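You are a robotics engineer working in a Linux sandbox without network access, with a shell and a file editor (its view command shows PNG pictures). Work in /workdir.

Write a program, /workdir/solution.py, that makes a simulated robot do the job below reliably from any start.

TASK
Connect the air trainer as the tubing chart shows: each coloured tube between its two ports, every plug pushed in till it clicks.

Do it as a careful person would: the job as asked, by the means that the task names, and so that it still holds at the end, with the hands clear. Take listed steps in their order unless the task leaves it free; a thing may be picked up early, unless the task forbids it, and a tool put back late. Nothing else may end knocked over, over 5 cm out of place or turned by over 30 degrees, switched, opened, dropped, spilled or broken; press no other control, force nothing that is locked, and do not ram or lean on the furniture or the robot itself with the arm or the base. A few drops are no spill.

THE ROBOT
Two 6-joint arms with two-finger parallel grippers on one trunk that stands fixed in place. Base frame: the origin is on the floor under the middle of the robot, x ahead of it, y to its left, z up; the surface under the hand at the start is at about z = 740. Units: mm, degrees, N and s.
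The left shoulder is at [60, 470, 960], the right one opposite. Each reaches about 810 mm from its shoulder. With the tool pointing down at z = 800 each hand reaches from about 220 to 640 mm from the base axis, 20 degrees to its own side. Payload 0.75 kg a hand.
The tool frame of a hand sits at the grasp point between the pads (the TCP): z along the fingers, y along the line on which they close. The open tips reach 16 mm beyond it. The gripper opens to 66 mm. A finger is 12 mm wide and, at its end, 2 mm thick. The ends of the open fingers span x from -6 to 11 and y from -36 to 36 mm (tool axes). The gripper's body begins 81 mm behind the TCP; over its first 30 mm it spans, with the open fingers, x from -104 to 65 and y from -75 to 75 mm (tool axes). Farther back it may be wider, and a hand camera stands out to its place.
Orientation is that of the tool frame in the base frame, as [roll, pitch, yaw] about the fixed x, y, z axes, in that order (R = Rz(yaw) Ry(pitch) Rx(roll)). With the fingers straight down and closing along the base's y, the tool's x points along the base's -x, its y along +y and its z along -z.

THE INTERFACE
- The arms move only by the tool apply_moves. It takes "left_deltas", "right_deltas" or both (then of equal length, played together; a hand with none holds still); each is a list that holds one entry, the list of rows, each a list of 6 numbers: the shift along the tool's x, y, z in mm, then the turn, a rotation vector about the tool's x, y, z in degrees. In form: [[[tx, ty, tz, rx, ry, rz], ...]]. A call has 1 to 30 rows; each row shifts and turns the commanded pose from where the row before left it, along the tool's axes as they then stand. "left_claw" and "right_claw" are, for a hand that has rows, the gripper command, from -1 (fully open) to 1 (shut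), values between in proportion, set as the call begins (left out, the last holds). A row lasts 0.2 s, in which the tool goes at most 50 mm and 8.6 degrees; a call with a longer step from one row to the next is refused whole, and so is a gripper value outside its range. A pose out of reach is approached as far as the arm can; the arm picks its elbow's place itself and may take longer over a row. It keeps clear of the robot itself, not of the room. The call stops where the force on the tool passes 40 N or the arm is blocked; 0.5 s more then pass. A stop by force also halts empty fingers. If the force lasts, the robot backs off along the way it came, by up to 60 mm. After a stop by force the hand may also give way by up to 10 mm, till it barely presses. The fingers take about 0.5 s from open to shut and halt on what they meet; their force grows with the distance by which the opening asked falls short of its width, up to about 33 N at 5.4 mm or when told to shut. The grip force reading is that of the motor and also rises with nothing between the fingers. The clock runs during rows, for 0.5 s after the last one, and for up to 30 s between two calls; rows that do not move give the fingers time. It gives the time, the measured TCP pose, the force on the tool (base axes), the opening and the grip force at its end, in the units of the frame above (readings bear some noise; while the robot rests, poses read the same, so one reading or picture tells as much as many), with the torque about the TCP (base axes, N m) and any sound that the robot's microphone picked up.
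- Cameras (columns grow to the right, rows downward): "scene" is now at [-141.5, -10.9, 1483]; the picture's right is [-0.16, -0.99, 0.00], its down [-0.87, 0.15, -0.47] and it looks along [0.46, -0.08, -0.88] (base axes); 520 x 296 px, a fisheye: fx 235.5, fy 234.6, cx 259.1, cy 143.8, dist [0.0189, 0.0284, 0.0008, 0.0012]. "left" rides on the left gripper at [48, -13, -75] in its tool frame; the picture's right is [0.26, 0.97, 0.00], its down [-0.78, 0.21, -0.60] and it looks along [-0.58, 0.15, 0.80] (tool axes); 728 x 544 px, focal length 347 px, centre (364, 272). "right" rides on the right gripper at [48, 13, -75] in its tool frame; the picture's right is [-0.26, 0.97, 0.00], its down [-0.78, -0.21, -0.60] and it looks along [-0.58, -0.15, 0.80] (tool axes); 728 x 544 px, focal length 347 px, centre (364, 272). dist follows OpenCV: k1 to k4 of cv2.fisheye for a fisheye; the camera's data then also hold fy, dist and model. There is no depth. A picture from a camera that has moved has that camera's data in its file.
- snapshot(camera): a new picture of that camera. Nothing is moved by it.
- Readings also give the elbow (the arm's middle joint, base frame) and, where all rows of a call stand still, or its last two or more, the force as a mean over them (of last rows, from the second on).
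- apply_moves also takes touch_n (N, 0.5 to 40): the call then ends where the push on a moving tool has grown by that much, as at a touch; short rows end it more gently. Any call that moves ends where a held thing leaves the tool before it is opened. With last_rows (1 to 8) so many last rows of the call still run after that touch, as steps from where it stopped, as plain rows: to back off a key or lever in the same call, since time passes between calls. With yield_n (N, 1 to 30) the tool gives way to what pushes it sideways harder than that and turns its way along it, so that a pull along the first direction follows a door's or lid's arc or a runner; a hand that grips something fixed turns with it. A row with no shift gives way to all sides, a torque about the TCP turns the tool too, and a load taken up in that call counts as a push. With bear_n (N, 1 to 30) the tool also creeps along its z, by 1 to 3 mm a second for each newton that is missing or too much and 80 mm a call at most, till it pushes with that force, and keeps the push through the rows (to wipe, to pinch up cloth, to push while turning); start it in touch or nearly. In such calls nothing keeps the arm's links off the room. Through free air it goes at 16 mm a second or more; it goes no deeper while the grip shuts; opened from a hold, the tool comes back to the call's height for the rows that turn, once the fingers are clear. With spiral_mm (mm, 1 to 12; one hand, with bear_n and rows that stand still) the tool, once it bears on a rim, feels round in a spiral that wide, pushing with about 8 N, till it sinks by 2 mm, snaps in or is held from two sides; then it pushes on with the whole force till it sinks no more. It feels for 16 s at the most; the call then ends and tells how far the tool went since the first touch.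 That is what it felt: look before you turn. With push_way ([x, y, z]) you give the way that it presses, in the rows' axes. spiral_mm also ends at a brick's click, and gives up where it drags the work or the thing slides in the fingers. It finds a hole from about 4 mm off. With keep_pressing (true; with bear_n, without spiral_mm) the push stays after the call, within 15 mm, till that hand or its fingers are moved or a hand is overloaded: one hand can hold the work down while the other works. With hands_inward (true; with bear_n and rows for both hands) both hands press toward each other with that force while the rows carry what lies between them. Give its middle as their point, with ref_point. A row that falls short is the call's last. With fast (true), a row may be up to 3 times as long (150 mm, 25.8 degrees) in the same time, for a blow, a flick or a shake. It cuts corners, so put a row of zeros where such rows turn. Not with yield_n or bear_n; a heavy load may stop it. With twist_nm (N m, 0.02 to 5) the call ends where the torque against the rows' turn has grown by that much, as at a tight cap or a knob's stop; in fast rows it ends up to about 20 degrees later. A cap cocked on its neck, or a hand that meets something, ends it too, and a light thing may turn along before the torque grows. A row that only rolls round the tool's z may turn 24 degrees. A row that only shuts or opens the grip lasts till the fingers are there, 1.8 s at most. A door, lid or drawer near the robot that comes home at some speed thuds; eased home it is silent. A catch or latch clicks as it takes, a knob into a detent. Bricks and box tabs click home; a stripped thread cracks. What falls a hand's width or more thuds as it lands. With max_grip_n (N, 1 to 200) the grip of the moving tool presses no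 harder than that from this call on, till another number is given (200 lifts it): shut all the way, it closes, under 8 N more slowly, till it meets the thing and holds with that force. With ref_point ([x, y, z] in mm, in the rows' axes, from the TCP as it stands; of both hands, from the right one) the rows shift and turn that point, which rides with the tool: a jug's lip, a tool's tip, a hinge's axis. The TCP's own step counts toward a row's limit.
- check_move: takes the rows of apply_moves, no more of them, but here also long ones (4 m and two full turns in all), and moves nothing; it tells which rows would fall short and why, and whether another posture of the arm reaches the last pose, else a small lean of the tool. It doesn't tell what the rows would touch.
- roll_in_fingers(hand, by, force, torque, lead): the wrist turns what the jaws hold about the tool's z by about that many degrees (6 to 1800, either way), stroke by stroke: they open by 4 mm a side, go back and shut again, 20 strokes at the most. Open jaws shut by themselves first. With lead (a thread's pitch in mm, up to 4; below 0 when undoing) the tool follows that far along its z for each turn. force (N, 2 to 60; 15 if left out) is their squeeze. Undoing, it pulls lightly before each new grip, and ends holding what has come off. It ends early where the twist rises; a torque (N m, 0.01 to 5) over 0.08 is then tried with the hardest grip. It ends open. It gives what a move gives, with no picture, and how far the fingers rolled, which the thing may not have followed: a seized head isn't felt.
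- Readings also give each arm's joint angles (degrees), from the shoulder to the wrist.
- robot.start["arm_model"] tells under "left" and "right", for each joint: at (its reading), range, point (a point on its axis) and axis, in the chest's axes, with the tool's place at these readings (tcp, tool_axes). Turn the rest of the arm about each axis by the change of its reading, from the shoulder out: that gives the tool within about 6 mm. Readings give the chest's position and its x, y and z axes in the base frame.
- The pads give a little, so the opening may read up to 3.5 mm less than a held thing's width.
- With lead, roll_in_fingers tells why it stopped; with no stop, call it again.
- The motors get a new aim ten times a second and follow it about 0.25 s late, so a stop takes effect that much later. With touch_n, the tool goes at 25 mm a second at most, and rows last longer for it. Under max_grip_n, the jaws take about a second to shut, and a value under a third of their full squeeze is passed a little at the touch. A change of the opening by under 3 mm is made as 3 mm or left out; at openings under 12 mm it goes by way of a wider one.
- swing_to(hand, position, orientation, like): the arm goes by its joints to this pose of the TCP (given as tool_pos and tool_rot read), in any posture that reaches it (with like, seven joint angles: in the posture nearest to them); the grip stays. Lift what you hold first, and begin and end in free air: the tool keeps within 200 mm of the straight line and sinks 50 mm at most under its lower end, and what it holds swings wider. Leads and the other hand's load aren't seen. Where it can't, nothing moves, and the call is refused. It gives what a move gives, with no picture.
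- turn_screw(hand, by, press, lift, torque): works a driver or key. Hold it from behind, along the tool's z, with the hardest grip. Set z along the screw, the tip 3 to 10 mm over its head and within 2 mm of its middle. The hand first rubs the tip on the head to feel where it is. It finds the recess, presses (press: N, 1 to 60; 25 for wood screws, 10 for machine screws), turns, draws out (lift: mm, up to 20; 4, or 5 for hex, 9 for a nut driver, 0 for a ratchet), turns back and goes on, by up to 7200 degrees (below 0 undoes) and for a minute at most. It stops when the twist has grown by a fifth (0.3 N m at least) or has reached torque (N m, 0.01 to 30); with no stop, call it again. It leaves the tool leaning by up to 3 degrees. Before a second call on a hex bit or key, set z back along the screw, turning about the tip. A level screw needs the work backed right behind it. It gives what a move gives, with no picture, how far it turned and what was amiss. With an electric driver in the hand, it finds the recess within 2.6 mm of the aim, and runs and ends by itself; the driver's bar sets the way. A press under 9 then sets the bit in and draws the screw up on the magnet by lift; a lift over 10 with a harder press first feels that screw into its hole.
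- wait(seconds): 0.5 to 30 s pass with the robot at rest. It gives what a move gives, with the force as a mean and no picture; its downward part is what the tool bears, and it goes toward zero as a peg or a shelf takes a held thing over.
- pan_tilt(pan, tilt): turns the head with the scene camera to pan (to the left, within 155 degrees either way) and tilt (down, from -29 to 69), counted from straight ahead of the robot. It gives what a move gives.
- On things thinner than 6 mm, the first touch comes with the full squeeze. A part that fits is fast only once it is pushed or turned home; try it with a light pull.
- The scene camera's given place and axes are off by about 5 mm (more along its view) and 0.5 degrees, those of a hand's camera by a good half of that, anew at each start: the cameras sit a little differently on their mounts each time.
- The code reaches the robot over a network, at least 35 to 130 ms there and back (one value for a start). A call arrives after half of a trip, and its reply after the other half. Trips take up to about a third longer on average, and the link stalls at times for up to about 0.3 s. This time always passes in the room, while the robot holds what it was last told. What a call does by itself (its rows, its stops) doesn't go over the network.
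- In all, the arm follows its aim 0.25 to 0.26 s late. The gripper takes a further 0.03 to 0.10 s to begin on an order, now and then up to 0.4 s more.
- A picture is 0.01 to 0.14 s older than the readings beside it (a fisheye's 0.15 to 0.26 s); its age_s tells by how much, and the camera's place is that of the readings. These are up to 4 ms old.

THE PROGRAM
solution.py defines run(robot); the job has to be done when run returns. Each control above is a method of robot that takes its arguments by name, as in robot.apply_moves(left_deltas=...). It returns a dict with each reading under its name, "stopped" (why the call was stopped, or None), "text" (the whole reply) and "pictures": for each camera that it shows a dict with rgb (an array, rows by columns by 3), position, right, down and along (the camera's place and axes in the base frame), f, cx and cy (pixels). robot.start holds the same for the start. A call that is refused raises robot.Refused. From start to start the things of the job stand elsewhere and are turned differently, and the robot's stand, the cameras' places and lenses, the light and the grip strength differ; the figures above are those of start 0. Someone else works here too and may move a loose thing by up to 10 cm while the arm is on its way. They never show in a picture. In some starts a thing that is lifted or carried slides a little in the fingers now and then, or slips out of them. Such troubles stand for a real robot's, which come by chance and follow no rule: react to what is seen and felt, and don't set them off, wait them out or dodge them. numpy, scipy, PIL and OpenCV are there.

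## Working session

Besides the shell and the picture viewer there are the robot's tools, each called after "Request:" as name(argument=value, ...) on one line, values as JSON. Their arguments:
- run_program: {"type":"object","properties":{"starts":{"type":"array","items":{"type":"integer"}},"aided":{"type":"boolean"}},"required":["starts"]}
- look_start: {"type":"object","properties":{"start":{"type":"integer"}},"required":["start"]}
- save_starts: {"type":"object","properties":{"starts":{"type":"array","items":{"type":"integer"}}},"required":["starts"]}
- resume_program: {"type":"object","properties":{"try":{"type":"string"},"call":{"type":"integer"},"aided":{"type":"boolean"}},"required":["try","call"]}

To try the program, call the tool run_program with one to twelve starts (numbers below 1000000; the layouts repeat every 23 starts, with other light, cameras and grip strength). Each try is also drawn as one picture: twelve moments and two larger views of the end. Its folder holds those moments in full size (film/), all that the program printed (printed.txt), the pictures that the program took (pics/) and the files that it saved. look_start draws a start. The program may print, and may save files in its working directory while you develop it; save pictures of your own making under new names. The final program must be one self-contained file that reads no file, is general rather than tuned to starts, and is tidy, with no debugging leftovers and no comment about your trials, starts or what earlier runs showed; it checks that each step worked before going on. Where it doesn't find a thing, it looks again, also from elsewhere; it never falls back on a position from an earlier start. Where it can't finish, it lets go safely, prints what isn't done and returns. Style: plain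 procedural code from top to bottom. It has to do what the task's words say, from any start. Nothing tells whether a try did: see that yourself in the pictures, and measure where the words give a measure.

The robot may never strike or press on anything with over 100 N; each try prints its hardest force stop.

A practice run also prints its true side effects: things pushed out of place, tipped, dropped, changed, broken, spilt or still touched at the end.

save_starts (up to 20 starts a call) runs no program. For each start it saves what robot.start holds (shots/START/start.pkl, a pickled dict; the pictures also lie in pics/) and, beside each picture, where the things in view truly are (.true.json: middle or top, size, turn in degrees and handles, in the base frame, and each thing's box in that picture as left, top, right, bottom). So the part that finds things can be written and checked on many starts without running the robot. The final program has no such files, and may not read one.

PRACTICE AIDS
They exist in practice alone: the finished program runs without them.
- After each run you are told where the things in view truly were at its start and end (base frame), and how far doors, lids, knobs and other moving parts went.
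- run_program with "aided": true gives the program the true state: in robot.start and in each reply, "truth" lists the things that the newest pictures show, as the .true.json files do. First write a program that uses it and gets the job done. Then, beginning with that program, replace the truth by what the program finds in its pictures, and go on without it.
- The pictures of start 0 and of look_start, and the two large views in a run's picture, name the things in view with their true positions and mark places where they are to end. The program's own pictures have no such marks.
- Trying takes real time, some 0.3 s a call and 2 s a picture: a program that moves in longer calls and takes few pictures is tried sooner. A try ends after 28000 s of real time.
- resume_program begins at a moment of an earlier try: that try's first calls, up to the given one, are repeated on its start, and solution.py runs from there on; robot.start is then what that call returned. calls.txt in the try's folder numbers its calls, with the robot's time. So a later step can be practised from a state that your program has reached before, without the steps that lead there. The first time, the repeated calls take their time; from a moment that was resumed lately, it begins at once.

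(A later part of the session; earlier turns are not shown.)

View /workdir/tmp/m.png

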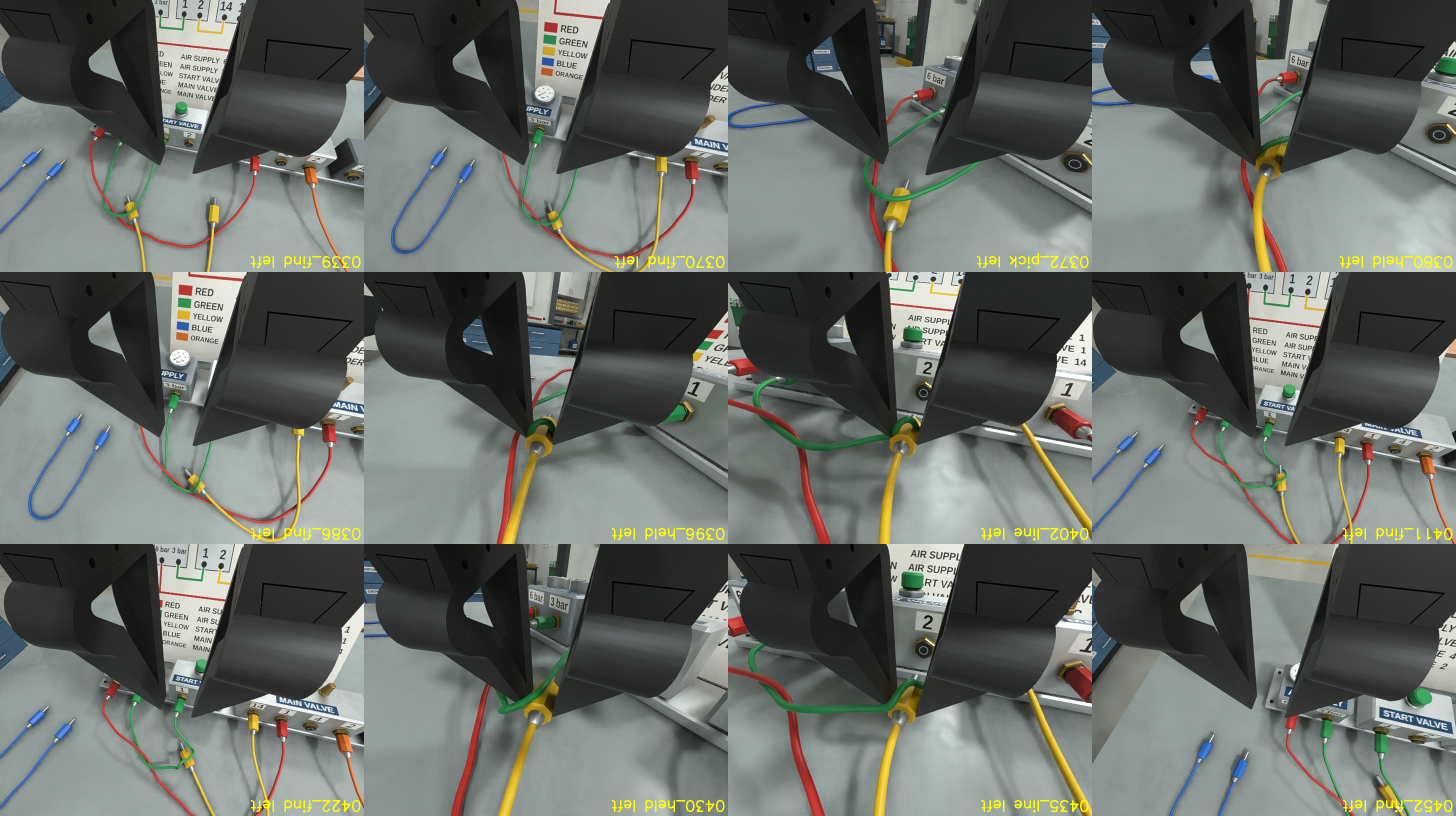

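```bash
cd /workdir && ls && wc -l src/*.py && cat build.sh final.sh && cat dev_solution.py && ls runs | tail -20
```

```text
__pycache__
ba1.py
ba2.py
ba3.py
base0.py
build.sh
dev.py
dev_solution.py
final.sh
final_solution.py
fing.py
fr1.py
harness.py
kin1.py
lib.py
mont.py
pics
runs
shots
solution.py
src
start0
summ.sh
tmp
   66 src/a_head.py
  178 src/b_geom.py
  106 src/c_move.py
  477 src/d_see.py
   99 src/e_survey.py
  230 src/f_plan.py
  401 src/g_act.py
  177 src/h_job.py
 1734 total
#!/bin/bash
cd /workdir; cat src/[a-z]_*.py | sed 's/^from scipy import ndimage$/from scipy import ndimage\nfrom harness import *  # DEBUG/' > lib.py
#!/bin/bash
# Writes the self-contained program to final_solution.py
cd /workdir; cat src/[a-z]_*.py | grep -v '# DEBUG$' > final_solution.py; python3 -m py_compile final_solution.py && wc -l final_solution.py
import sys, builtins, traceback
sys.path.insert(0, '/workdir')
import lib, harness
def run(robot):
    tap = harness.Tap(robot)
    try:
        lib.run(tap)
        robot.snapshot(camera='scene')
    except Exception:
        builtins.print(traceback.format_exc()[-900:])
    finally:
        harness.dump(tap.job)
        t = open('debug.txt').read()
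        builtins.print('FILLED', len(tap.job['filled']), tap.job['unsure'] or '', {k: t.count(k) for k in ('FAILED stuck', 'FAILED missed', 'FAILED pinch', 'FAILED shift', '   shift', 'SNAG', 'LOST', 'NOT SEATED', 'NOT FOUND', 'Broke', 'pop', 'thud', 'back 0', 'COVERED', '   draw', 'SIDESTEP') if k in t})
033_start32
033_start33
033_start34
034_start27
035_start27
036_start30
037_start35
037_start36
037_start37
037_start38
037_start39
037_start40
037_start41
037_start42
037_start43
037_start44
037_start45
037_start50
038_start44
039_start50
```

```bash
cd /workdir && cat src/a_head.py src/b_geom.py src/c_move.py
```

```text
"""Connect the air trainer as its tubing chart shows.

Each arm's errors are measured from the rings of the ports, the plugs are found by their colour and
outline, and each plug is carried to its port, lined up by sight and pushed in till it clicks.
Units are mm, degrees and N. A pose is a pair (position, rotation matrix) in the base frame.
"""
import itertools

import cv2
import numpy as np
from scipy import ndimage

HANDS = ("left", "right")
JOINTS = [0, 1, 3, 4, 5, 6]
HAND_LENGTH = 200.0
UPPER_ARM_BEND = 11.24
TRUNK_FRONT = 176.0
NEAREST_LAID = 225.0

# The trainer: its ports in a row from left to right, and how far left of its button each lies.
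PORTS = ("AIR SUPPLY 6 bar", "AIR SUPPLY 3 bar", "START VALVE 1", "START VALVE 2", "MAIN VALVE 14",
         "MAIN VALVE 1", "MAIN VALVE 4", "MAIN VALVE 2", "CYLINDER A", "CYLINDER B")
PORT_Y = np.array([159.0, 104.9, 24.8, -26.2, -104.2, -150.2, -196.1, -242.1, -310.0, -415.7])
PORT_HEIGHT = 40.0
RING_RADIUS = 3.75
TABLE_Z = 740.0
CHART = {"red": (0, 5), "green": (1, 2), "yellow": (3, 4), "blue": (6, 8), "orange": (7, 9)}
ORDER = ("green", "orange", "red", "yellow", "blue")

# A plug: its x runs from the middle of the eight-sided body towards the nipple.
PLUG_RADIUS = 7.5
BODY_END = 13.0
NIPPLE_END = 27.5
FERRULE_END = -21.5
SEATED = 14.7
SHORT_OF_HOME = SEATED - 1.2
PLUGS_APART = 12.0
PICKING_WIDTH = 26.0
TUBE_RADIUS = 3.0
TUBE_LENGTH = {"red": 430.0, "green": 270.0, "yellow": 270.0, "blue": 270.0, "orange": 270.0}
LONGEST_LIFTED = 300.0
TILTS = (13, 21, 28)
AWKWARD = 18.0
HUES = {"red": (-14, 2, 11), "orange": (12, 22, 35), "yellow": (36, 46, 62),
        "green": (115, 138, 160), "blue": (205, 218, 235)}

# From where a tube is looked at: how far behind its plug, how far aside and from what height.
TRACING_VIEWS = ((75, 0, 310), (100, 0, 380), (75, 70, 330), (75, -70, 330))

# What may be wrong: the trainer's place and turn, then for each arm the zeros of its joints and the
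# shifts and turns of its base and its camera. SLACK is what is left over in a single picture.
TRAINER_DOUBT = [150.0, 250.0, 2.0, 2.0]
ARM_DOUBT = [1.5, 1.2, 1.8, 3.5, 2.5, 2.0, 3.0, 3.0, 3.0, 0.4, 0.4, 0.4, 0.6, 0.6, 0.8, 0.25, 0.25, 0.25]
DOUBT = np.array(TRAINER_DOUBT + 2 * ARM_DOUBT)
SLACK = np.array([0.35, 0.35, 0.45, 0.08, 0.08, 0.08])
ERRORS_OF = {"left": slice(4, 22), "right": slice(22, 40)}

# How far each joint's aim must lead it before it slides.
FRICTION = np.array([0.31, 0.75, 0.48, 0.13, 0.14, 0.26])

# The joints' stiffness in N mm for a degree, and the most by which an aim may lead the first joint.
STIFFNESS = np.array([1260.0, 3500.0, 3500.0, 800.0, 1050.0, 190.0])
LONGEST_LEAD = 6.0

DEGREE = np.pi / 180
UP = np.array([0.0, 0.0, 1.0])


# ---------------------------------------------------------------- geometry

def turn(*vector):
    """The rotation matrix of a rotation vector in degrees."""
    return cv2.Rodrigues(np.array(vector, float) * DEGREE)[0]


def turn_vector(rotation):
    return cv2.Rodrigues(rotation)[0][:, 0] / DEGREE


def compose(first, second):
    return first[0] + first[1] @ second[0], first[1] @ second[1]


def invert(pose):
    return -pose[1].T @ pose[0], pose[1].T


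def nudge(pose, step):
    """The pose after a shift and a turn about its own origin, both in outer axes."""
    return pose[0] + step[:3], turn(*step[3:]) @ pose[1]


def difference(pose, other):
    """The step that nudges the other pose onto this one."""
    return np.r_[pose[0] - other[0], turn_vector(pose[1] @ other[1].T)]


def shifted(pose, x=0.0, y=0.0, z=0.0):
    return pose[0] + np.array([x, y, z]), pose[1]


def place(pose, points):
    return np.asarray(points, float) @ pose[1].T + pose[0]


def square_up(matrix):
    left, _, right = np.linalg.svd(matrix)
    return left @ right


def tool_turn(heading, tilt, roll=0.0):
    """Fingers down, tilted so that they point towards the heading, then rolled about the heading."""
    return turn(0, 0, heading) @ turn(roll, 0, 0) @ turn(0, -tilt, 0) @ np.diag([-1.0, 1.0, -1.0])


def heading_of(pose):
    return np.arctan2(pose[1][1, 0], pose[1][0, 0]) / DEGREE


def wrap(angle):
    return (angle + 180) % 360 - 180


# ---------------------------------------------------------------- the arms' geometry

def chain(arm, angles):
    """The tool's pose at these joint angles, with the axis of each joint and a point on it."""
    rotation, shift = np.eye(3), arm["chest"]
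    axes, points = np.empty((6, 3)), np.empty((6, 3))
    for k in range(6):
        axis, point = arm["axes"][k], arm["points"][k]
        axes[k], points[k] = rotation @ axis, rotation @ point + shift
        rotation = rotation @ cv2.Rodrigues(axis * ((angles[k] - arm["zero"][k]) * DEGREE))[0]
        shift = points[k] - rotation @ point
    return compose((shift, rotation), arm["tool"]), axes, points


def twists(axes, points, position):
    """How a frame at this position shifts and turns for one degree about each of the axes."""
    return np.vstack([np.cross(axes, position - points).T * DEGREE, axes.T])


def solve_joints(arm, pose, angles):
    """The joint angles near the given ones that read as this pose."""
    weight = np.array([1.0, 1.0, 1.0, 3.0, 3.0, 3.0])
    for _ in range(25):
        tool, axes, points = chain(arm, angles)
        miss = difference(pose, tool) * weight
        if np.abs(miss).max() < 0.02:
            break
        slope = twists(axes, points, tool[0]) * weight[:, None]
        step = np.linalg.solve(slope.T @ slope + 1e-3 * np.eye(6), slope.T @ miss)
        angles = angles + step * min(1.0, 20 / np.abs(step).max())
    return angles


def base_error(arm, errors):
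    """The transform from where the arm's base is said to be to where it is."""
    rotation = turn(*errors[9:12])
    return arm["shoulder"] + errors[6:9] - rotation @ arm["shoulder"], rotation


def true_tool(job, hand, angles):
    arm, errors = job[hand], job["errors"][ERRORS_OF[hand]]
    return compose(base_error(arm, errors), chain(arm, angles + errors[:6])[0])


def posture(job, hand, pose):
    """The joint angles for a true pose, with the elbow up and the wrist bent down. None if out of reach."""
    arm = job[hand]
    pose = compose(invert(base_error(arm, job["errors"][ERRORS_OF[hand]])), pose)
    upper, fore = np.linalg.norm(arm["points"][[2, 4]] - arm["points"][[1, 2]], axis=1)
    x, y, z = pose[0] - HAND_LENGTH * pose[1][:, 2] - arm["shoulder"]
    far = np.sqrt(x * x + y * y + z * z)
    if not 150 < far < upper + fore - 3:
        return None
    swing, slope = np.arctan2(y, x) / DEGREE, np.arccos(z / far) / DEGREE
    shoulder = slope - np.arccos((upper ** 2 + far ** 2 - fore ** 2) / (2 * upper * far)) / DEGREE - UPPER_ARM_BEND
    forearm = slope + np.arccos((fore ** 2 + far ** 2 - upper ** 2) / (2 * fore * far)) / DEGREE
    wrist = (turn(0, 0, swing) @ turn(0, forearm, 0)).T @ pose[1]
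    roll, bend, spin = np.array([np.arctan2(wrist[1, 2], wrist[0, 2]), np.arccos(min(wrist[2, 2], 1.0)),
                                 np.arctan2(wrist[2, 1], -wrist[2, 0])]) / DEGREE
    way = np.sign(arm["axes"][0][2])
    return np.array([way * swing, shoulder, forearm - shoulder, way * roll, bend, way * spin])


def strain(job, hand, pose):
    """How awkward a true pose is for an arm: 0 when easy, infinite near its limits or a straight wrist."""
    angles = posture(job, hand, pose)
    if angles is None:
        return np.inf
    _, shoulder, elbow, roll, bend, spin = angles - job["errors"][ERRORS_OF[hand]][:6]
    excess = np.array([(shoulder - 54) / 13, (55 - elbow) / 25, (elbow - 135) / 20, (abs(roll) - 60) / 60,
                       (28 - bend) / 18, (bend - 105) / 15, (abs(spin) - 140) / 28])
    return np.inf if excess.max() > 1 else 6 * np.sum(np.maximum(excess, 0) ** 2)


def joints_for(job, hand, pose):
    """The joint readings at which the tool truly has this pose."""
    arm, errors = job[hand], job["errors"][ERRORS_OF[hand]]
    angles = posture(job, hand, pose)
    if angles is None:
        raise RuntimeError(f"the {hand} arm can't reach {np.round(pose[0])}")
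    return solve_joints(arm, compose(invert(base_error(arm, errors)), pose), angles) - errors[:6]


def true_camera(job, errors, view):
    """A view's camera pose under these errors, and how it changes with each of them."""
    arm, own = job[view["hand"]], errors[ERRORS_OF[view["hand"]]]
    tool, axes, points = chain(arm, view["angles"] + own[:6])
    tool = compose(base_error(arm, own), tool)
    camera = compose(tool, nudge(arm["mount"], own[12:]))
    shift = np.eye(6, 3)
    slope = np.zeros((6, len(errors)))
    slope[:, ERRORS_OF[view["hand"]]] = np.hstack([
        twists(axes, points, camera[0]), shift, twists(np.eye(3), points[1], camera[0]),
        shift @ tool[1], np.roll(shift, 3, axis=0) @ tool[1]])
    return camera, slope


def read_tool(reply, hand):
    roll, pitch, yaw = reply[hand + "_tool_rot"]
    return np.array(reply[hand + "_tool_pos"], float), turn(0, 0, yaw) @ turn(0, pitch, 0) @ turn(roll, 0, 0)


def read_camera(picture):
    axes = np.array([picture["right"], picture["down"], picture["along"]], float).T
    return np.array(picture["position"], float), square_up(axes)


def describe_arm(start, hand):
    model = start["arm_model"][hand]
    axes = np.array(model["axis"], float)[JOINTS]
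    tool = read_tool(start, hand)
    mount = compose(invert(tool), read_camera(start["pictures"][hand]))
    zero = np.array(model["at"], float)[JOINTS]
    arm = {"chest": np.array(start["chest position"], float), "zero": zero,
           "axes": axes / np.linalg.norm(axes, axis=1, keepdims=True), "points": np.array(model["point"], float)[JOINTS],
           "tool": (np.array(model["tcp"], float), square_up(np.array(model["tool_axes"], float).T)),
           "read_mount": mount, "mount": mount, "drift": np.zeros(6), "opening": start[hand + "_grip_width"],
           "parked": False, "load": None}
    arm["shoulder"] = arm["chest"] + arm["points"][1]
    arm["aim"] = arm["angles"] = solve_joints(arm, tool, zero)
    return arm


# ---------------------------------------------------------------- moving

def take_readings(job, reply):
    job["clicks"] += any(sound in str(reply.get("heard")) for sound in ("snap", "click"))
    for hand in HANDS:
        arm = job[hand]
        rough = np.array(reply[hand + "_joint angles"], float)[JOINTS]
        arm["angles"] = solve_joints(arm, read_tool(reply, hand), rough)
        arm["opening"] = reply[hand + "_grip_width"]
        arm["force"] = np.array(reply[hand + "_force"], float)


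def tool_pose(job, hand):
    return true_tool(job, hand, job[hand]["angles"])


def rows_between(arm, start, end, stride):
    """The rows that take the joints' aims evenly from start to end, each about a stride long at most."""
    count = int(np.abs(end - start).max() / 9) + 1
    while True:
        poses = [chain(arm, angles)[0] for angles in np.linspace(start, end, count + 1)]
        steps = [compose(invert(pose), following) for pose, following in zip(poses, poses[1:])]
        rows = np.array([np.r_[shift, turn_vector(rotation)] for shift, rotation in steps])
        excess = (np.linalg.norm(rows.reshape(-1, 2, 3), axis=2) / [stride, 8.0]).max()
        if excess <= 1:
            return rows.tolist()
        count = int(count * excess) + 1


def send_aims(job, hand, aims, stride=40.0, opening=None):
    """Command the joints through these aims. Tells whether they got through."""
    arm = job[hand]
    rows = []
    for aim in aims:
        rows += rows_between(arm, arm["aim"], aim, stride)
        arm["aim"] = aim
    claw = {} if opening is None else {hand + "_claw": float(np.clip(1 - opening / 33, -1, 1))}
    for first in range(0, len(rows), 30):
        reply = job["robot"].apply_moves(**{hand + "_deltas": [rows[first:first + 30]]}, **claw)
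        take_readings(job, reply)
        if reply["stopped"]:
            arm["aim"], arm["drift"] = arm["angles"], np.zeros(6)
            return False
        if "out of reach" in reply["text"]:
            arm["aim"] = arm["angles"] + arm["drift"]
            return False
    return True


def move(job, hand, *poses, stride=40.0, opening=None, free=True):
    """Take the tool through these true poses, with each joint's aim leading it by its friction.

    What a move through free air misses by is learnt for the next ones. Tells if it got through."""
    arm = job[hand]
    angles = arm["angles"]
    lead, aims = arm["aim"] - angles - arm["drift"], []
    for pose in poses:
        last, angles = angles, joints_for(job, hand, pose)
        sliding = np.clip(np.abs(angles - last) / 0.12, 0, 1)
        lead = sliding * np.sign(angles - last) * FRICTION + (1 - sliding) * np.clip(lead, -0.8 * FRICTION, 0.8 * FRICTION)
        aims.append(angles + lead + arm["drift"])
    if not send_aims(job, hand, aims, stride, opening):
        return False
    if free:
        arm["drift"] = np.clip(arm["drift"] + 0.35 * sliding * np.clip(angles - arm["angles"], -1, 1), -1.8, 1.8)
    return True


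def set_fingers(job, hand, opening):
    send_aims(job, hand, [job[hand]["aim"]], opening=opening)


def side_of(hand):
    return 1 if hand == "left" else -1


def rise(job, hand, height):
    """Go straight up to this height over the table, leaning towards the shoulder if the arm is too short."""
    position, rotation = tool_pose(job, hand)
    for lean in (0.0, 0.02, 0.05, 0.1):
        pose = np.r_[(position + lean * (job[hand]["shoulder"] - position))[:2], table_height(job) + height], rotation
        if pose[0][2] > position[2] + 10 and posture(job, hand, pose) is not None:
            move(job, hand, pose, stride=25.0)
            return


def park(job, hand):
    """Take a hand up and out of the other one's way."""
    if not job[hand]["parked"]:
        rise(job, hand, 130.0)
        move(job, hand, (np.array([400.0, 450.0 * side_of(hand), 1000.0]), tool_turn(0, -5)))
        job[hand]["parked"] = True


def travel(job, hand, *poses, opening=None):
    """Take an empty hand to these poses over everything that is on the table."""
    park(job, HANDS[hand == "left"])
    job[hand]["parked"] = False
    for height in (110.0, 170.0):
        if np.linalg.norm(difference(poses[0], tool_pose(job, hand))[[0, 1, 5]]) > 25:
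            rise(job, hand, height)
        if move(job, hand, *poses, opening=opening):
            return
    raise RuntimeError(f"the {hand} hand was stopped on its way")
```

```bash
cd /workdir && cat src/d_see.py
```

```text
# ---------------------------------------------------------------- pictures

def make_view(job, hand, picture):
    arm = job[hand]
    read = compose(read_camera(picture), invert(arm["read_mount"]))
    view = {"hand": hand, "rgb": np.asarray(picture["rgb"], np.float32), "opening": arm["opening"],
            "lens": (picture["f"], np.array([picture["cx"], picture["cy"]]) - 0.5), "layers": {},
            "angles": solve_joints(arm, read, arm["angles"])}
    view["grey"] = view["rgb"].mean(axis=2)
    view["camera"] = true_camera(job, job["errors"], view)[0]
    return view


def snapshot(job, hand):
    return make_view(job, hand, job["robot"].snapshot(camera=hand)["pictures"][hand])


def project(lens, camera, points):
    local = (points - camera[0]) @ camera[1]
    return local[..., :2] / np.maximum(local[..., 2:], 1.0) * lens[0] + lens[1]


def pixel_slope(lens, camera, points):
    """How the pixels of these points change as the camera is nudged: points by 2 by 6."""
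    here = project(lens, camera, points)
    return np.stack([(project(lens, nudge(camera, step), points) - here) / 0.01 for step in 0.01 * np.eye(6)], -1)


def hit_plane(view, pixels, point, normal):
    """Where the rays through these pixels meet a plane, and their depths there."""
    flat = (np.asarray(pixels, float) - view["lens"][1]) / view["lens"][0]
    rays = np.concatenate([flat, np.ones_like(flat[..., :1])], -1) @ view["camera"][1].T
    depth = (point - view["camera"][0]) @ normal / (rays @ normal + 1e-9)
    return view["camera"][0] + rays * depth[..., None], depth


def sample(image, pixels, outside=0.0):
    pixels = np.asarray(pixels, np.float32)
    return cv2.remap(image, pixels[..., 0], pixels[..., 1], cv2.INTER_LINEAR, borderValue=outside)


def outline(pixels, spacing):
    """Spots along the hull of these corners: their weights for each corner, and the outward normals."""
    hull = cv2.convexHull(pixels.astype(np.float32), returnPoints=False)[:, 0]
    weights, normals = [], []
    for first, second in zip(hull, np.roll(hull, -1)):
        along = pixels[second] - pixels[first]
        length = np.hypot(*along)
        if length > 1.5:
            count = max(1, int(length / spacing))
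            block = np.zeros((count, len(pixels)))
            block[:, second] = (np.arange(count) + 0.5) / count
            block[:, first] = 1 - block[:, second]
            weights.append(block)
            normals += [[along[1] / length, -along[0] / length]] * count
    return (np.vstack(weights), np.array(normals)) if weights else (np.zeros((0, len(pixels))), np.zeros((0, 2)))


def in_hull(corners, pixels, margin):
    hull = cv2.convexHull(corners.astype(np.float32))
    return np.array([cv2.pointPolygonTest(hull, (float(u), float(v)), True) > -margin for u, v in pixels], bool)


# ---------------------------------------------------------------- the fingers

def finger_corners(opening, side, length=28.0):
    """The corners of the end of one finger, in the tool's frame."""
    corners = []
    for back in (0.0, length):
        inner = opening / 2 + 0.09 * back
        outer = inner + 1.7 + 0.35 * back
        corners += [(-1.9 - 0.35 * back, side * inner, 15.5 - back), (8.05 + 0.28 * back, side * inner, 15.5 - back),
                    (-1.9 - 0.175 * back, side * outer, 15.5 - back), (8.05 + 0.2 * back, side * outer, 15.5 - back)]
    return np.array(corners)


def measure_mount(job, hand, views):
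    """Find where the camera sits on the hand, from the edges of the open fingers."""
    given = job[hand]["read_mount"]
    doubt = np.array([2.5, 2.5, 3.5, 0.1, 0.1, 0.1])
    found = np.zeros(6)
    for reach in (24, 24, 16, 12, 8, 6, 4, 4):
        mount = nudge(given, found)
        matrix, pull = np.diag(doubt ** -2), -found / doubt ** 2
        offsets = np.arange(-reach, reach + 0.1, 0.25)
        for view, side in itertools.product(views, (1, -1)):
            image = cv2.GaussianBlur(view["grey"] if reach < 6 else 100 * np.log(view["grey"] + 25), (0, 0), 1.0)
            corners = finger_corners(view["opening"], side)
            weights, normals = outline(project(view["lens"], mount, corners), 4.0)
            real = weights[:, :4].any(axis=1)
            points, normals = weights[real] @ corners, normals[real]
            across = sample(image, project(view["lens"], mount, points)[:, None] + normals[:, None] * offsets[:, None])
            rise = across[:, 8:] - across[:, :-8]
            miss = offsets[4:-4][rise.argmax(axis=1)]
            weight = (rise.max(axis=1) > 15) / (1 + (4 * miss / reach) ** 2)
            slope = np.einsum("ni,nij->nj", normals, pixel_slope(view["lens"], mount, points))
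            matrix += slope.T @ (slope * weight[:, None])
            pull += slope.T @ (weight * miss)
        found += np.linalg.solve(matrix, pull)
    job[hand]["mount"] = nudge(given, found)


# ---------------------------------------------------------------- the ports, and the arms' errors

def trainer_pose(errors):
    """The trainer's frame: on the line of the ports, level with the button, with x into the ports."""
    return np.array([520.0, 150.0, TABLE_Z + PORT_HEIGHT]) + errors[:3], turn(0, 0, errors[3])


def port_points(errors):
    return place(trainer_pose(errors), np.outer(PORT_Y, [0, 1, 0]))


def ring_match(image, radius):
    """How much each pixel looks like the middle of a thin bright ring in a dark collar."""
    steps = np.arange(-int(1.8 * radius), int(1.8 * radius) + 1)
    distance = np.hypot(*np.meshgrid(steps, steps)) / radius
    collar = (distance < 1.75).astype(np.float32)
    ring = np.exp(-0.5 * ((distance - 1) / 0.14) ** 2)
    ring = (ring - np.average(ring, weights=collar)) * collar
    total, squares = cv2.filter2D(image, -1, collar), cv2.filter2D(image ** 2, -1, collar)
    spread = np.maximum(squares - total ** 2 / collar.sum(), 0) + 4 * collar.sum()
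    return cv2.filter2D(image, -1, ring / np.linalg.norm(ring)) / np.sqrt(spread)


def find_rings(view, pose, half_width, half_height, scales, least=0.72):
    """The pixels of the rings that show in a rectangle on the y-z plane of this pose."""
    grain = 0.4
    across, up = np.arange(-half_width, half_width, grain), np.arange(-half_height, half_height, grain)
    grid = np.stack(np.broadcast_arrays(0.0, across[None], up[:, None]), -1)
    flat = cv2.GaussianBlur(sample(view["grey"], project(view["lens"], view["camera"], place(pose, grid))), (0, 0), 0.8)
    match = np.max([ring_match(flat, scale * RING_RADIUS / grain) for scale in scales], axis=0)
    peaks = (match == ndimage.maximum_filter(match, 25)) & (match > least)
    pixels = []
    for row, column in np.argwhere(peaks[1:-1, 1:-1]):
        near = match[row:row + 3, column:column + 3]
        fine = [0.5 * (a - c) / min(a - 2 * b + c, -1e-6) for a, b, c in (near[1], near[:, 1])]
        spot = grid[row + 1, column + 1] + grain * np.r_[0, fine]
        pixels.append(project(view["lens"], view["camera"], place(pose, spot)))
    return np.array(pixels).reshape(-1, 2)


def predict_rings(job, errors, view, ports):
    """The pixels of these ports' rings, how they change with the errors, and their own scatter."""
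    camera, camera_slope = true_camera(job, errors, view)
    points = port_points(errors)[ports]
    by_camera = pixel_slope(view["lens"], camera, points)
    slope = by_camera @ camera_slope
    slope[..., :3] = -by_camera[..., :3]
    slope[..., 3] = -np.einsum("nij,nj->ni", by_camera[..., :3], np.cross(UP, points - trainer_pose(errors)[0])) * DEGREE
    slack = by_camera.reshape(-1, 6) * SLACK
    scatter = slack @ slack.T + 0.3 ** 2 * np.eye(len(slack))
    return project(view["lens"], camera, points), slope.reshape(len(slack), -1), scatter


def fit_errors(job, sightings, errors, rounds):
    """The errors that best explain the rings seen, their covariance and the misfit that is left."""
    for _ in range(rounds):
        matrix, pull, misfit = np.diag(DOUBT ** -2), -errors / DOUBT ** 2, np.sum((errors / DOUBT) ** 2)
        for sighting in sightings:
            pixels, slope, scatter = predict_rings(job, errors, sighting, sighting["ports"])
            miss = (sighting["pixels"] - pixels).ravel()
            weight = np.linalg.inv(scatter)
            size = miss @ weight @ miss
            if rounds == 1:
                weight /= max(1.0, size / (3 * len(miss)))
            matrix += slope.T @ weight @ slope
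            pull += slope.T @ weight @ miss
            misfit += size
        errors = errors + np.linalg.solve(matrix, pull)
    return errors, np.linalg.inv(matrix), misfit


def make_sighting(view, ports, pixels):
    return {"hand": view["hand"], "angles": view["angles"], "lens": view["lens"],
            "ports": np.array(ports), "pixels": np.array(pixels)}


def name_rings(job, view, pixels):
    """The longest match of the rings, taken from left to right, with the spacing of the ports."""
    trainer = trainer_pose(job["errors"])
    spots = (hit_plane(view, pixels, trainer[0], trainer[1][:, 0])[0] - trainer[0]) @ trainer[1]
    order = np.argsort(-spots[:, 1])
    pixels, spots = pixels[order], spots[order]
    matches = set()
    for rings in itertools.combinations(range(len(pixels)), 3):
        ends = spots[list(rings)]
        line = np.polyfit(ends[:, 1], ends[:, 2], 1)
        on_line = np.abs(np.polyval(line, spots[:, 1]) - spots[:, 2]) < 2
        if not on_line[list(rings)].all():
            continue
        for ports in itertools.combinations(range(len(PORTS)), 3):
            along = PORT_Y[list(ports)]
            gain, offset, bend = np.linalg.solve(np.c_[ends[:, 1], np.ones(3), -ends[:, 1] * along], along)
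            if 0.6 < gain < 1.6 and abs(bend) < 1e-3:
                gaps = np.abs(((gain * spots[:, 1] + offset) / (1 + bend * spots[:, 1]))[:, None] - PORT_Y)
                good = np.flatnonzero(on_line & (gaps.min(axis=1) < 1.5))
                matches.add((tuple(good), tuple(gaps.argmin(axis=1)[good])))
    for rings, ports in sorted(matches, key=lambda match: -len(match[0]))[:6]:
        if len(rings) >= 5:
            sighting = make_sighting(view, ports, pixels[list(rings)])
            sightings = job["sightings"] + [sighting]
            errors, spread, misfit = fit_errors(job, sightings, job["errors"], 6)
            if misfit < 40 + 5 * sum(len(each["ports"]) for each in sightings):
                job.update(errors=errors, spread=spread, sightings=sightings)
                return True
    return False


def find_trainer(job, view):
    """Look for the whole row of ports in a view, knowing only roughly where it stands."""
    middle, rotation = trainer_pose(job["errors"])
    window = np.array([middle[0], view["camera"][0][1], middle[2]]), rotation
    pixels = find_rings(view, window, 400, 90, (0.72, 0.85, 1.0, 1.17, 1.37), 0.68)
    return 5 <= len(pixels) <= 16 and name_rings(job, view, pixels)


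def follow_rings(job, view):
    """Find the rings of the free ports near where they are expected and refine the errors by them."""
    trainer, points = trainer_pose(job["errors"]), port_points(job["errors"])
    expected, slope, scatter = predict_rings(job, job["errors"], view, np.arange(len(PORTS)))
    scatter = scatter + slope @ job["spread"] @ slope.T
    found = {}
    for port, point in enumerate(points):
        ray = point - view["camera"][0]
        inside = np.all((expected[port] > 8) & (expected[port] < np.array(view["grey"].shape[::-1]) - 8))
        if inside and port not in job["filled"] and ray @ trainer[1][:, 0] > 0.45 * np.linalg.norm(ray):
            pixels = find_rings(view, (point, trainer[1]), 22, 22, (1.0,), 0.8)
            if len(pixels) == 1:
                found[port] = pixels[0]
    while found:
        ports = list(found)
        rows = np.ravel([(2 * port, 2 * port + 1) for port in ports])
        weight = np.linalg.inv(scatter[np.ix_(rows, rows)])
        surprise = weight @ (np.array(list(found.values())) - expected[ports]).ravel() / np.sqrt(np.diag(weight))
        if np.abs(surprise).max() < 6:
            job["sightings"].append(make_sighting(view, ports, list(found.values())))
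            for _ in range(2):
                job["errors"], job["spread"], _ = fit_errors(job, job["sightings"], job["errors"], 1)
            view["camera"] = true_camera(job, job["errors"], view)[0]
            break
        del found[ports[np.abs(surprise).argmax() // 2]]
    view["rings"] = found


def look(job, hand):
    view = snapshot(job, hand)
    follow_rings(job, view)
    return view


# ---------------------------------------------------------------- the plugs

def octagons(*sections):
    """The corners of eight-sided sections of a plug, each given as (x, radius across the flats)."""
    angles = (22.5 + 45 * np.arange(8)) * DEGREE
    return np.vstack([np.c_[np.full(8, x), np.cos(angles), np.sin(angles)] * [1, 1.082 * radius, 1.082 * radius]
                      for x, radius in sections])


BODY = octagons((-BODY_END, 6.5), (1 - BODY_END, PLUG_RADIUS), (BODY_END - 1, PLUG_RADIUS), (BODY_END, 6.5))
FERRULE = octagons((-BODY_END, 4.6), (FERRULE_END, 3.2), (FERRULE_END - 8, 3.0))
NIPPLE = octagons((BODY_END, 3.0), (NIPPLE_END, 3.0))

# Points of a lying plug with weights: its colour shows on the body and the tube, and not round the body.
PATTERN = np.array([(x, y, z, weight / len(xs) / len(ys)) for xs, ys, z, weight in (
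    ((-10, -5, 0, 5, 10), (-5, 0, 5), 0, 1.0), ((-24, -28, -32), (0,), -1.5, 0.5), ((-10, 0, 10), (-10, 10), 0, -0.3),
    ((19, 24), (-5, 0, 5), 0, -0.3), ((-18,), (-6, 6), 0, -0.2)) for x in xs for y in ys])


def colour_layers(view, colour):
    """Where a view shows this colour, how strongly, and the same mask blurred."""
    if "hsv" not in view:
        rgb = cv2.GaussianBlur(view["rgb"], (0, 0), 0.8) / 255
        some = rgb[::4, ::4].reshape(-1, 3)
        cast = some[(np.ptp(some, axis=1) < 0.25 * some.max(axis=1)) & (some.max(axis=1) < 0.95)].mean(axis=0)
        view["hsv"] = cv2.cvtColor(rgb * cast.mean() / cast, cv2.COLOR_RGB2HSV)
    if colour not in view["layers"]:
        low, middle, high = HUES[colour]
        hue, saturation, value = cv2.split(view["hsv"])
        tinted = ((hue - low) % 360 <= high - low) & (value > 0.12)
        mask = tinted & (saturation > 0.36)
        beside = cv2.dilate(mask.astype(np.uint8), np.ones((31, 31), np.uint8)) > 0
        mask |= tinted & beside & (saturation > 0.2) & (saturation * value > 0.07)
        strength = view["rgb"] @ np.cos((middle - np.array([0, 120, 240])) * DEGREE).astype(np.float32)
        mask = mask.astype(np.float32)
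        view["layers"][colour] = mask, strength, cv2.GaussianBlur(mask, (0, 0), 2.5)
    return view["layers"][colour]


def colour_share(view, colour, points):
    """How well each of these points lies in the middle of something of this colour."""
    return sample(colour_layers(view, colour)[2], project(view["lens"], view["camera"], points))


def colour_edges(view, colour, pixels, normals, reach):
    """How far outwards from each pixel the colour ends; NaN where it doesn't end within reach."""
    offsets = np.arange(-reach - 3.5, reach + 3.6, 0.5)
    lines = pixels[:, None] + normals[:, None] * offsets[:, None]
    mask, strength = (sample(layer, lines, np.nan) for layer in colour_layers(view, colour)[:2])
    ends = (mask[:, 7:-8] >= 0.5) & (mask[:, 8:-7] < 0.5)
    nearest = np.where(ends, np.abs(offsets[7:-8]), np.inf).argmin(axis=1) + 7
    near = np.take_along_axis(strength, nearest[:, None] + np.arange(-7, 8), axis=1)
    inner, outer = near[:, :4].mean(axis=1), near[:, -3:].mean(axis=1)
    share = np.clip((near[:, 2:-2] - outer[:, None]) / np.maximum(inner - outer, 1)[:, None], -0.2, 1.2)
    edge = offsets[nearest - 5] - 0.25 + 0.5 * share.sum(axis=1)
    return np.where(ends.any(axis=1) & (inner - outer > 10), edge, np.nan)


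def visible_outline(job, view, plug, held):
    """The points of a plug's outline that neither its metal ends nor the fingers hide, with normals."""
    lens, camera, mount = view["lens"], view["camera"], job[view["hand"]]["mount"]
    weights, normals = outline(project(lens, camera, place(plug, BODY)), 2.5)
    points = weights @ BODY
    pixels = project(lens, camera, place(plug, points))
    hidden = np.any((pixels < 5) | (pixels > np.array(view["grey"].shape[::-1]) - 5), axis=1)
    ahead = (camera[0] - plug[0]) @ plug[1][:, 0]
    if abs(ahead) > BODY_END:
        hidden |= in_hull(project(lens, camera, place(plug, NIPPLE if ahead > 0 else FERRULE)), pixels, 1.0)
    for side in [np.sign(mount[0][1])] if held else (1, -1):
        hidden |= in_hull(project(lens, mount, finger_corners(view["opening"], side, 60.0)), pixels, 2.0)
    return points[~hidden], normals[~hidden], 1 - hidden.mean() if len(hidden) else 0.0


def fit_plug(job, view, colour, guess, doubt, reaches=(8, 6, 4, 3, 3), held=False):
    """Fit a plug's outline to a view; doubt is in the plug's own axes.

    Returns its pose, the share of its visible outline that matches, and the share that is visible."""
    found, doubt = np.zeros(6), np.array(doubt, float)
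    for reach in reaches:
        plug = compose(guess, (found[:3], turn(*found[3:])))
        points, normals, visible = visible_outline(job, view, plug, held)
        if len(points) < 8:
            return plug, 0.0, visible
        camera = compose(invert(guess), view["camera"])
        pixels = project(view["lens"], view["camera"], place(plug, points))
        miss = np.nan_to_num(colour_edges(view, colour, pixels, normals, reach), nan=1e3)
        moved = [project(view["lens"], camera, place((step[:3], turn(*step[3:])), points))
                 for step in found + 0.01 * np.eye(6)]
        slope = np.einsum("ni,jni->nj", normals, (np.array(moved) - pixels) / 0.01)
        weight = (miss < 100) / (1 + (3.5 * miss / reach) ** 2) * (3 / reach) ** 2
        found += np.linalg.solve(slope.T @ (slope * weight[:, None]) + np.diag(doubt ** -2),
                                 slope.T @ (weight * miss) - found / doubt ** 2)
    return compose(guess, (found[:3], turn(*found[3:]))), np.mean(np.abs(miss) < 1.3), visible


def overlap(view, colour, plug):
    """The share of a plug's silhouette that shows this colour."""
    corners = project(view["lens"], view["camera"], place(plug, BODY))
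    hull = cv2.convexHull(np.round(corners).astype(np.int32))
    left, top, width, height = cv2.boundingRect(hull)
    if max(width, height) > 400:
        return 0.0
    shape = cv2.fillConvexPoly(np.zeros((height, width), np.uint8), hull - (left, top), 1)
    pixels = np.argwhere(shape)[:, ::-1] + (left, top)
    return sample(colour_layers(view, colour)[0], pixels[None, ::1 + len(pixels) // 2000]).mean()


def tube_behind(view, colour, plug):
    """How well a view shows the colour broken by a plug's ferrule and going on behind it as the tube."""
    grid = np.stack(np.broadcast_arrays(FERRULE_END - np.arange(-7.0, 12.0)[:, None], np.arange(-3.0, 3.1)[None], 1.0), -1)
    shown = sample(colour_layers(view, colour)[0], project(view["lens"], view["camera"], place(plug, grid)))
    return shown[9:].max(axis=1).mean() * (shown[:9, 2:5].mean(axis=1).min() < 0.5)


def table_height(job):
    return trainer_pose(job["errors"])[0][2] - PORT_HEIGHT


def at_port(job, port, depth, roll):
    """A plug's pose on a port's axis, with its tip so deep in the port."""
    rotation = trainer_pose(job["errors"])[1]
    return port_points(job["errors"])[port] + rotation[:, 0] * (depth - NIPPLE_END), rotation @ turn(roll, 0, 0)


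def seated_plugs(job, colour):
    return [at_port(job, port, SEATED, 0) for port in CHART[colour] if port in job["filled"]]


def plug_seeds(job, view, colour):
    """Points at a lying plug's height, in the open, where a view shows this colour as thick as a plug's body."""
    thickness = cv2.distanceTransform(colour_layers(view, colour)[0].astype(np.uint8), cv2.DIST_L2, 5)
    pixels = np.argwhere(thickness > 3)[:, ::-1]
    points, depth = hit_plane(view, pixels, UP * (table_height(job) + PLUG_RADIUS), UP)
    radius = thickness[pixels[:, 1], pixels[:, 0]] * depth / view["lens"][0] / PLUG_RADIUS
    x, y, _ = place(invert(trainer_pose(job["errors"])), points).T
    good = (radius > 0.62) & (radius < 2.2) & (x < np.where((PORT_Y[-1] - 130 < y) & (y < PORT_Y[0] + 50), 0, 150))
    good &= (points[:, 0] > 150) & (np.linalg.norm(points - view["camera"][0], axis=1) < 480)
    for point, _ in seated_plugs(job, colour):
        apart = np.linalg.norm(pixels - project(view["lens"], view["camera"], point), axis=1)
        good &= apart > 15 * view["lens"][0] / np.linalg.norm(point - view["camera"][0])
    return np.unique(np.round(points[good] / [1.5, 1.5, 0.1]), axis=0) * [1.5, 1.5, 0.1]


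def find_plugs(job, view, colour):
    """The loose plugs of one colour in a view, each as (pose, how well it is seen)."""
    seeds = plug_seeds(job, view, colour)
    if len(seeds) == 0:
        return []
    turns = [turn(0, 0, heading) for heading in range(0, 360, 10)]
    fits = np.stack([colour_share(view, colour, seeds[:, None] + PATTERN[:, :3] @ each.T) @ PATTERN[:, 3]
                     for each in turns], axis=1)
    plugs = []
    for _ in range(6):
        seed, heading = np.unravel_index(fits.argmax(), fits.shape)
        if fits[seed, heading] < 0.55:
            break
        fits[np.linalg.norm(seeds - seeds[seed], axis=1) < PLUGS_APART] = 0
        plug = fit_plug(job, view, colour, (seeds[seed], turns[heading]), (6, 6, 3, 5, 6, 20))[0]
        back = plug[0], plug[1] @ turn(0, 0, 180)
        behind = [tube_behind(view, colour, pose) for pose in (plug, back)]
        plug, match, visible = fit_plug(job, view, colour, (plug, back)[int(behind[1] > behind[0])],
                                        (6, 6, 3, 5, 6, 20), (3, 3))
        apart = all(np.linalg.norm(plug[0] - other[0]) > PLUGS_APART for other, _ in plugs)
        if apart and match > 0.5 and visible > 0.4 and overlap(view, colour, plug) > 0.55:
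            plugs.append((plug, match * visible * (0.3 + abs(behind[0] - behind[1]))))
    return plugs


# ---------------------------------------------------------------- the tubes

def trace_tube(job, view, colour, plug, height, length):
    """Poses 4 mm apart along a plug's tube, taken to lie at this height, as far as it shows or till a seated plug."""
    points = [place(plug, [FERRULE_END, 0, 0])] + [each[0] for each in seated_plugs(job, colour)]
    start, *ends = hit_plane(view, project(view["lens"], view["camera"], np.array(points)), UP * (table_height(job) + height), UP)[0]
    kinks, bends = (each.ravel() for each in np.meshgrid(np.arange(-20.0, 21, 4), np.arange(-6.0, 7)))
    path = [(start, turn(0, 0, heading_of(plug) + 180))]
    while 4 * len(path) <= length and all(np.linalg.norm(path[-1][0] - end) > 16 for end in ends):
        headings = heading_of(path[-1]) + kinks[:, None] + bends[:, None] * np.arange(24)
        steps = 2 * np.stack([np.cos(headings * DEGREE), np.sin(headings * DEGREE), 0 * headings], -1)
        arcs = path[-1][0] + steps.cumsum(axis=1)
        shares = colour_share(view, colour, arcs)
        fits = np.maximum(shares[:, :12].mean(axis=1), shares.mean(axis=1))
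        best = np.argmax(fits - (kinks / 80) ** 2 - (bends / 25) ** 2)
        if fits[best] < 0.25:
            break
        path.append((arcs[best, 1], turn(0, 0, headings[best, 1])))
    return path


def locate_stretch(job, views, colour, stretch):
    """Where two close views show a traced stretch of tube: its shift sideways and its height over the table."""
    middle, rotation = stretch[len(stretch) // 2]
    aside, height = np.meshgrid(np.arange(-28, 28.1, 0.5), np.arange(-15.0, 70, 2))
    shifts = np.outer(aside, rotation[:, 1]) + np.outer(table_height(job) + height - middle[2], UP)
    points = shifts[:, None] + [spot[0] for spot in stretch]
    fits = np.min([colour_share(view, colour, points).mean(axis=1) for view in views], axis=0).reshape(aside.shape)
    best = np.argmax(ndimage.gaussian_filter(fits, (1.5, 4)) - (aside / 60) ** 2 - np.abs(height - TUBE_RADIUS) / 800)
    return (aside.flat[best] * rotation[:, 1], height.flat[best]) if fits.flat[best] > 0.35 else None


def other_tubes(view, colour, points):
    """Whether a view shows a tube of another colour at each of these points."""
    pixels = project(view["lens"], view["camera"], points).reshape(1, -1, 2)
    covered = sum(sample(colour_layers(view, other)[0], pixels) for other in CHART if other != colour)
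    return covered.reshape(points.shape[:-1]) > 0.5


def lies_under_tube(view, colour, plug):
    """Whether another tube crosses over a plug's body, so that the fingers would catch it too."""
    top = [(x, y, 3) for x in range(-13, 7) for y in (-5, -2.5, 0, 2.5, 5)]
    return other_tubes(view, colour, place(plug, top)).mean() > 0.12


def crossings(view, colour, path):
    """The steps of a traced tube at which it goes in under another tube."""
    covered = other_tubes(view, colour, np.array([point for point, _ in path]))
    return np.flatnonzero(np.diff(covered.astype(int), prepend=0) > 0)


def clutter(view, colour, point, depth, width):
    """The share of the table round a point that a view shows covered by tubes of other colours."""
    across = np.stack(np.meshgrid(np.linspace(-1.6, 1.6, 41), np.linspace(-1.6, 1.6, 41), 0.0), -1)[:, :, 0]
    covered = other_tubes(view, colour, point + across * [depth, width, 0])
    return np.average(covered, weights=np.exp(-np.sum(across ** 2, axis=-1)))
```

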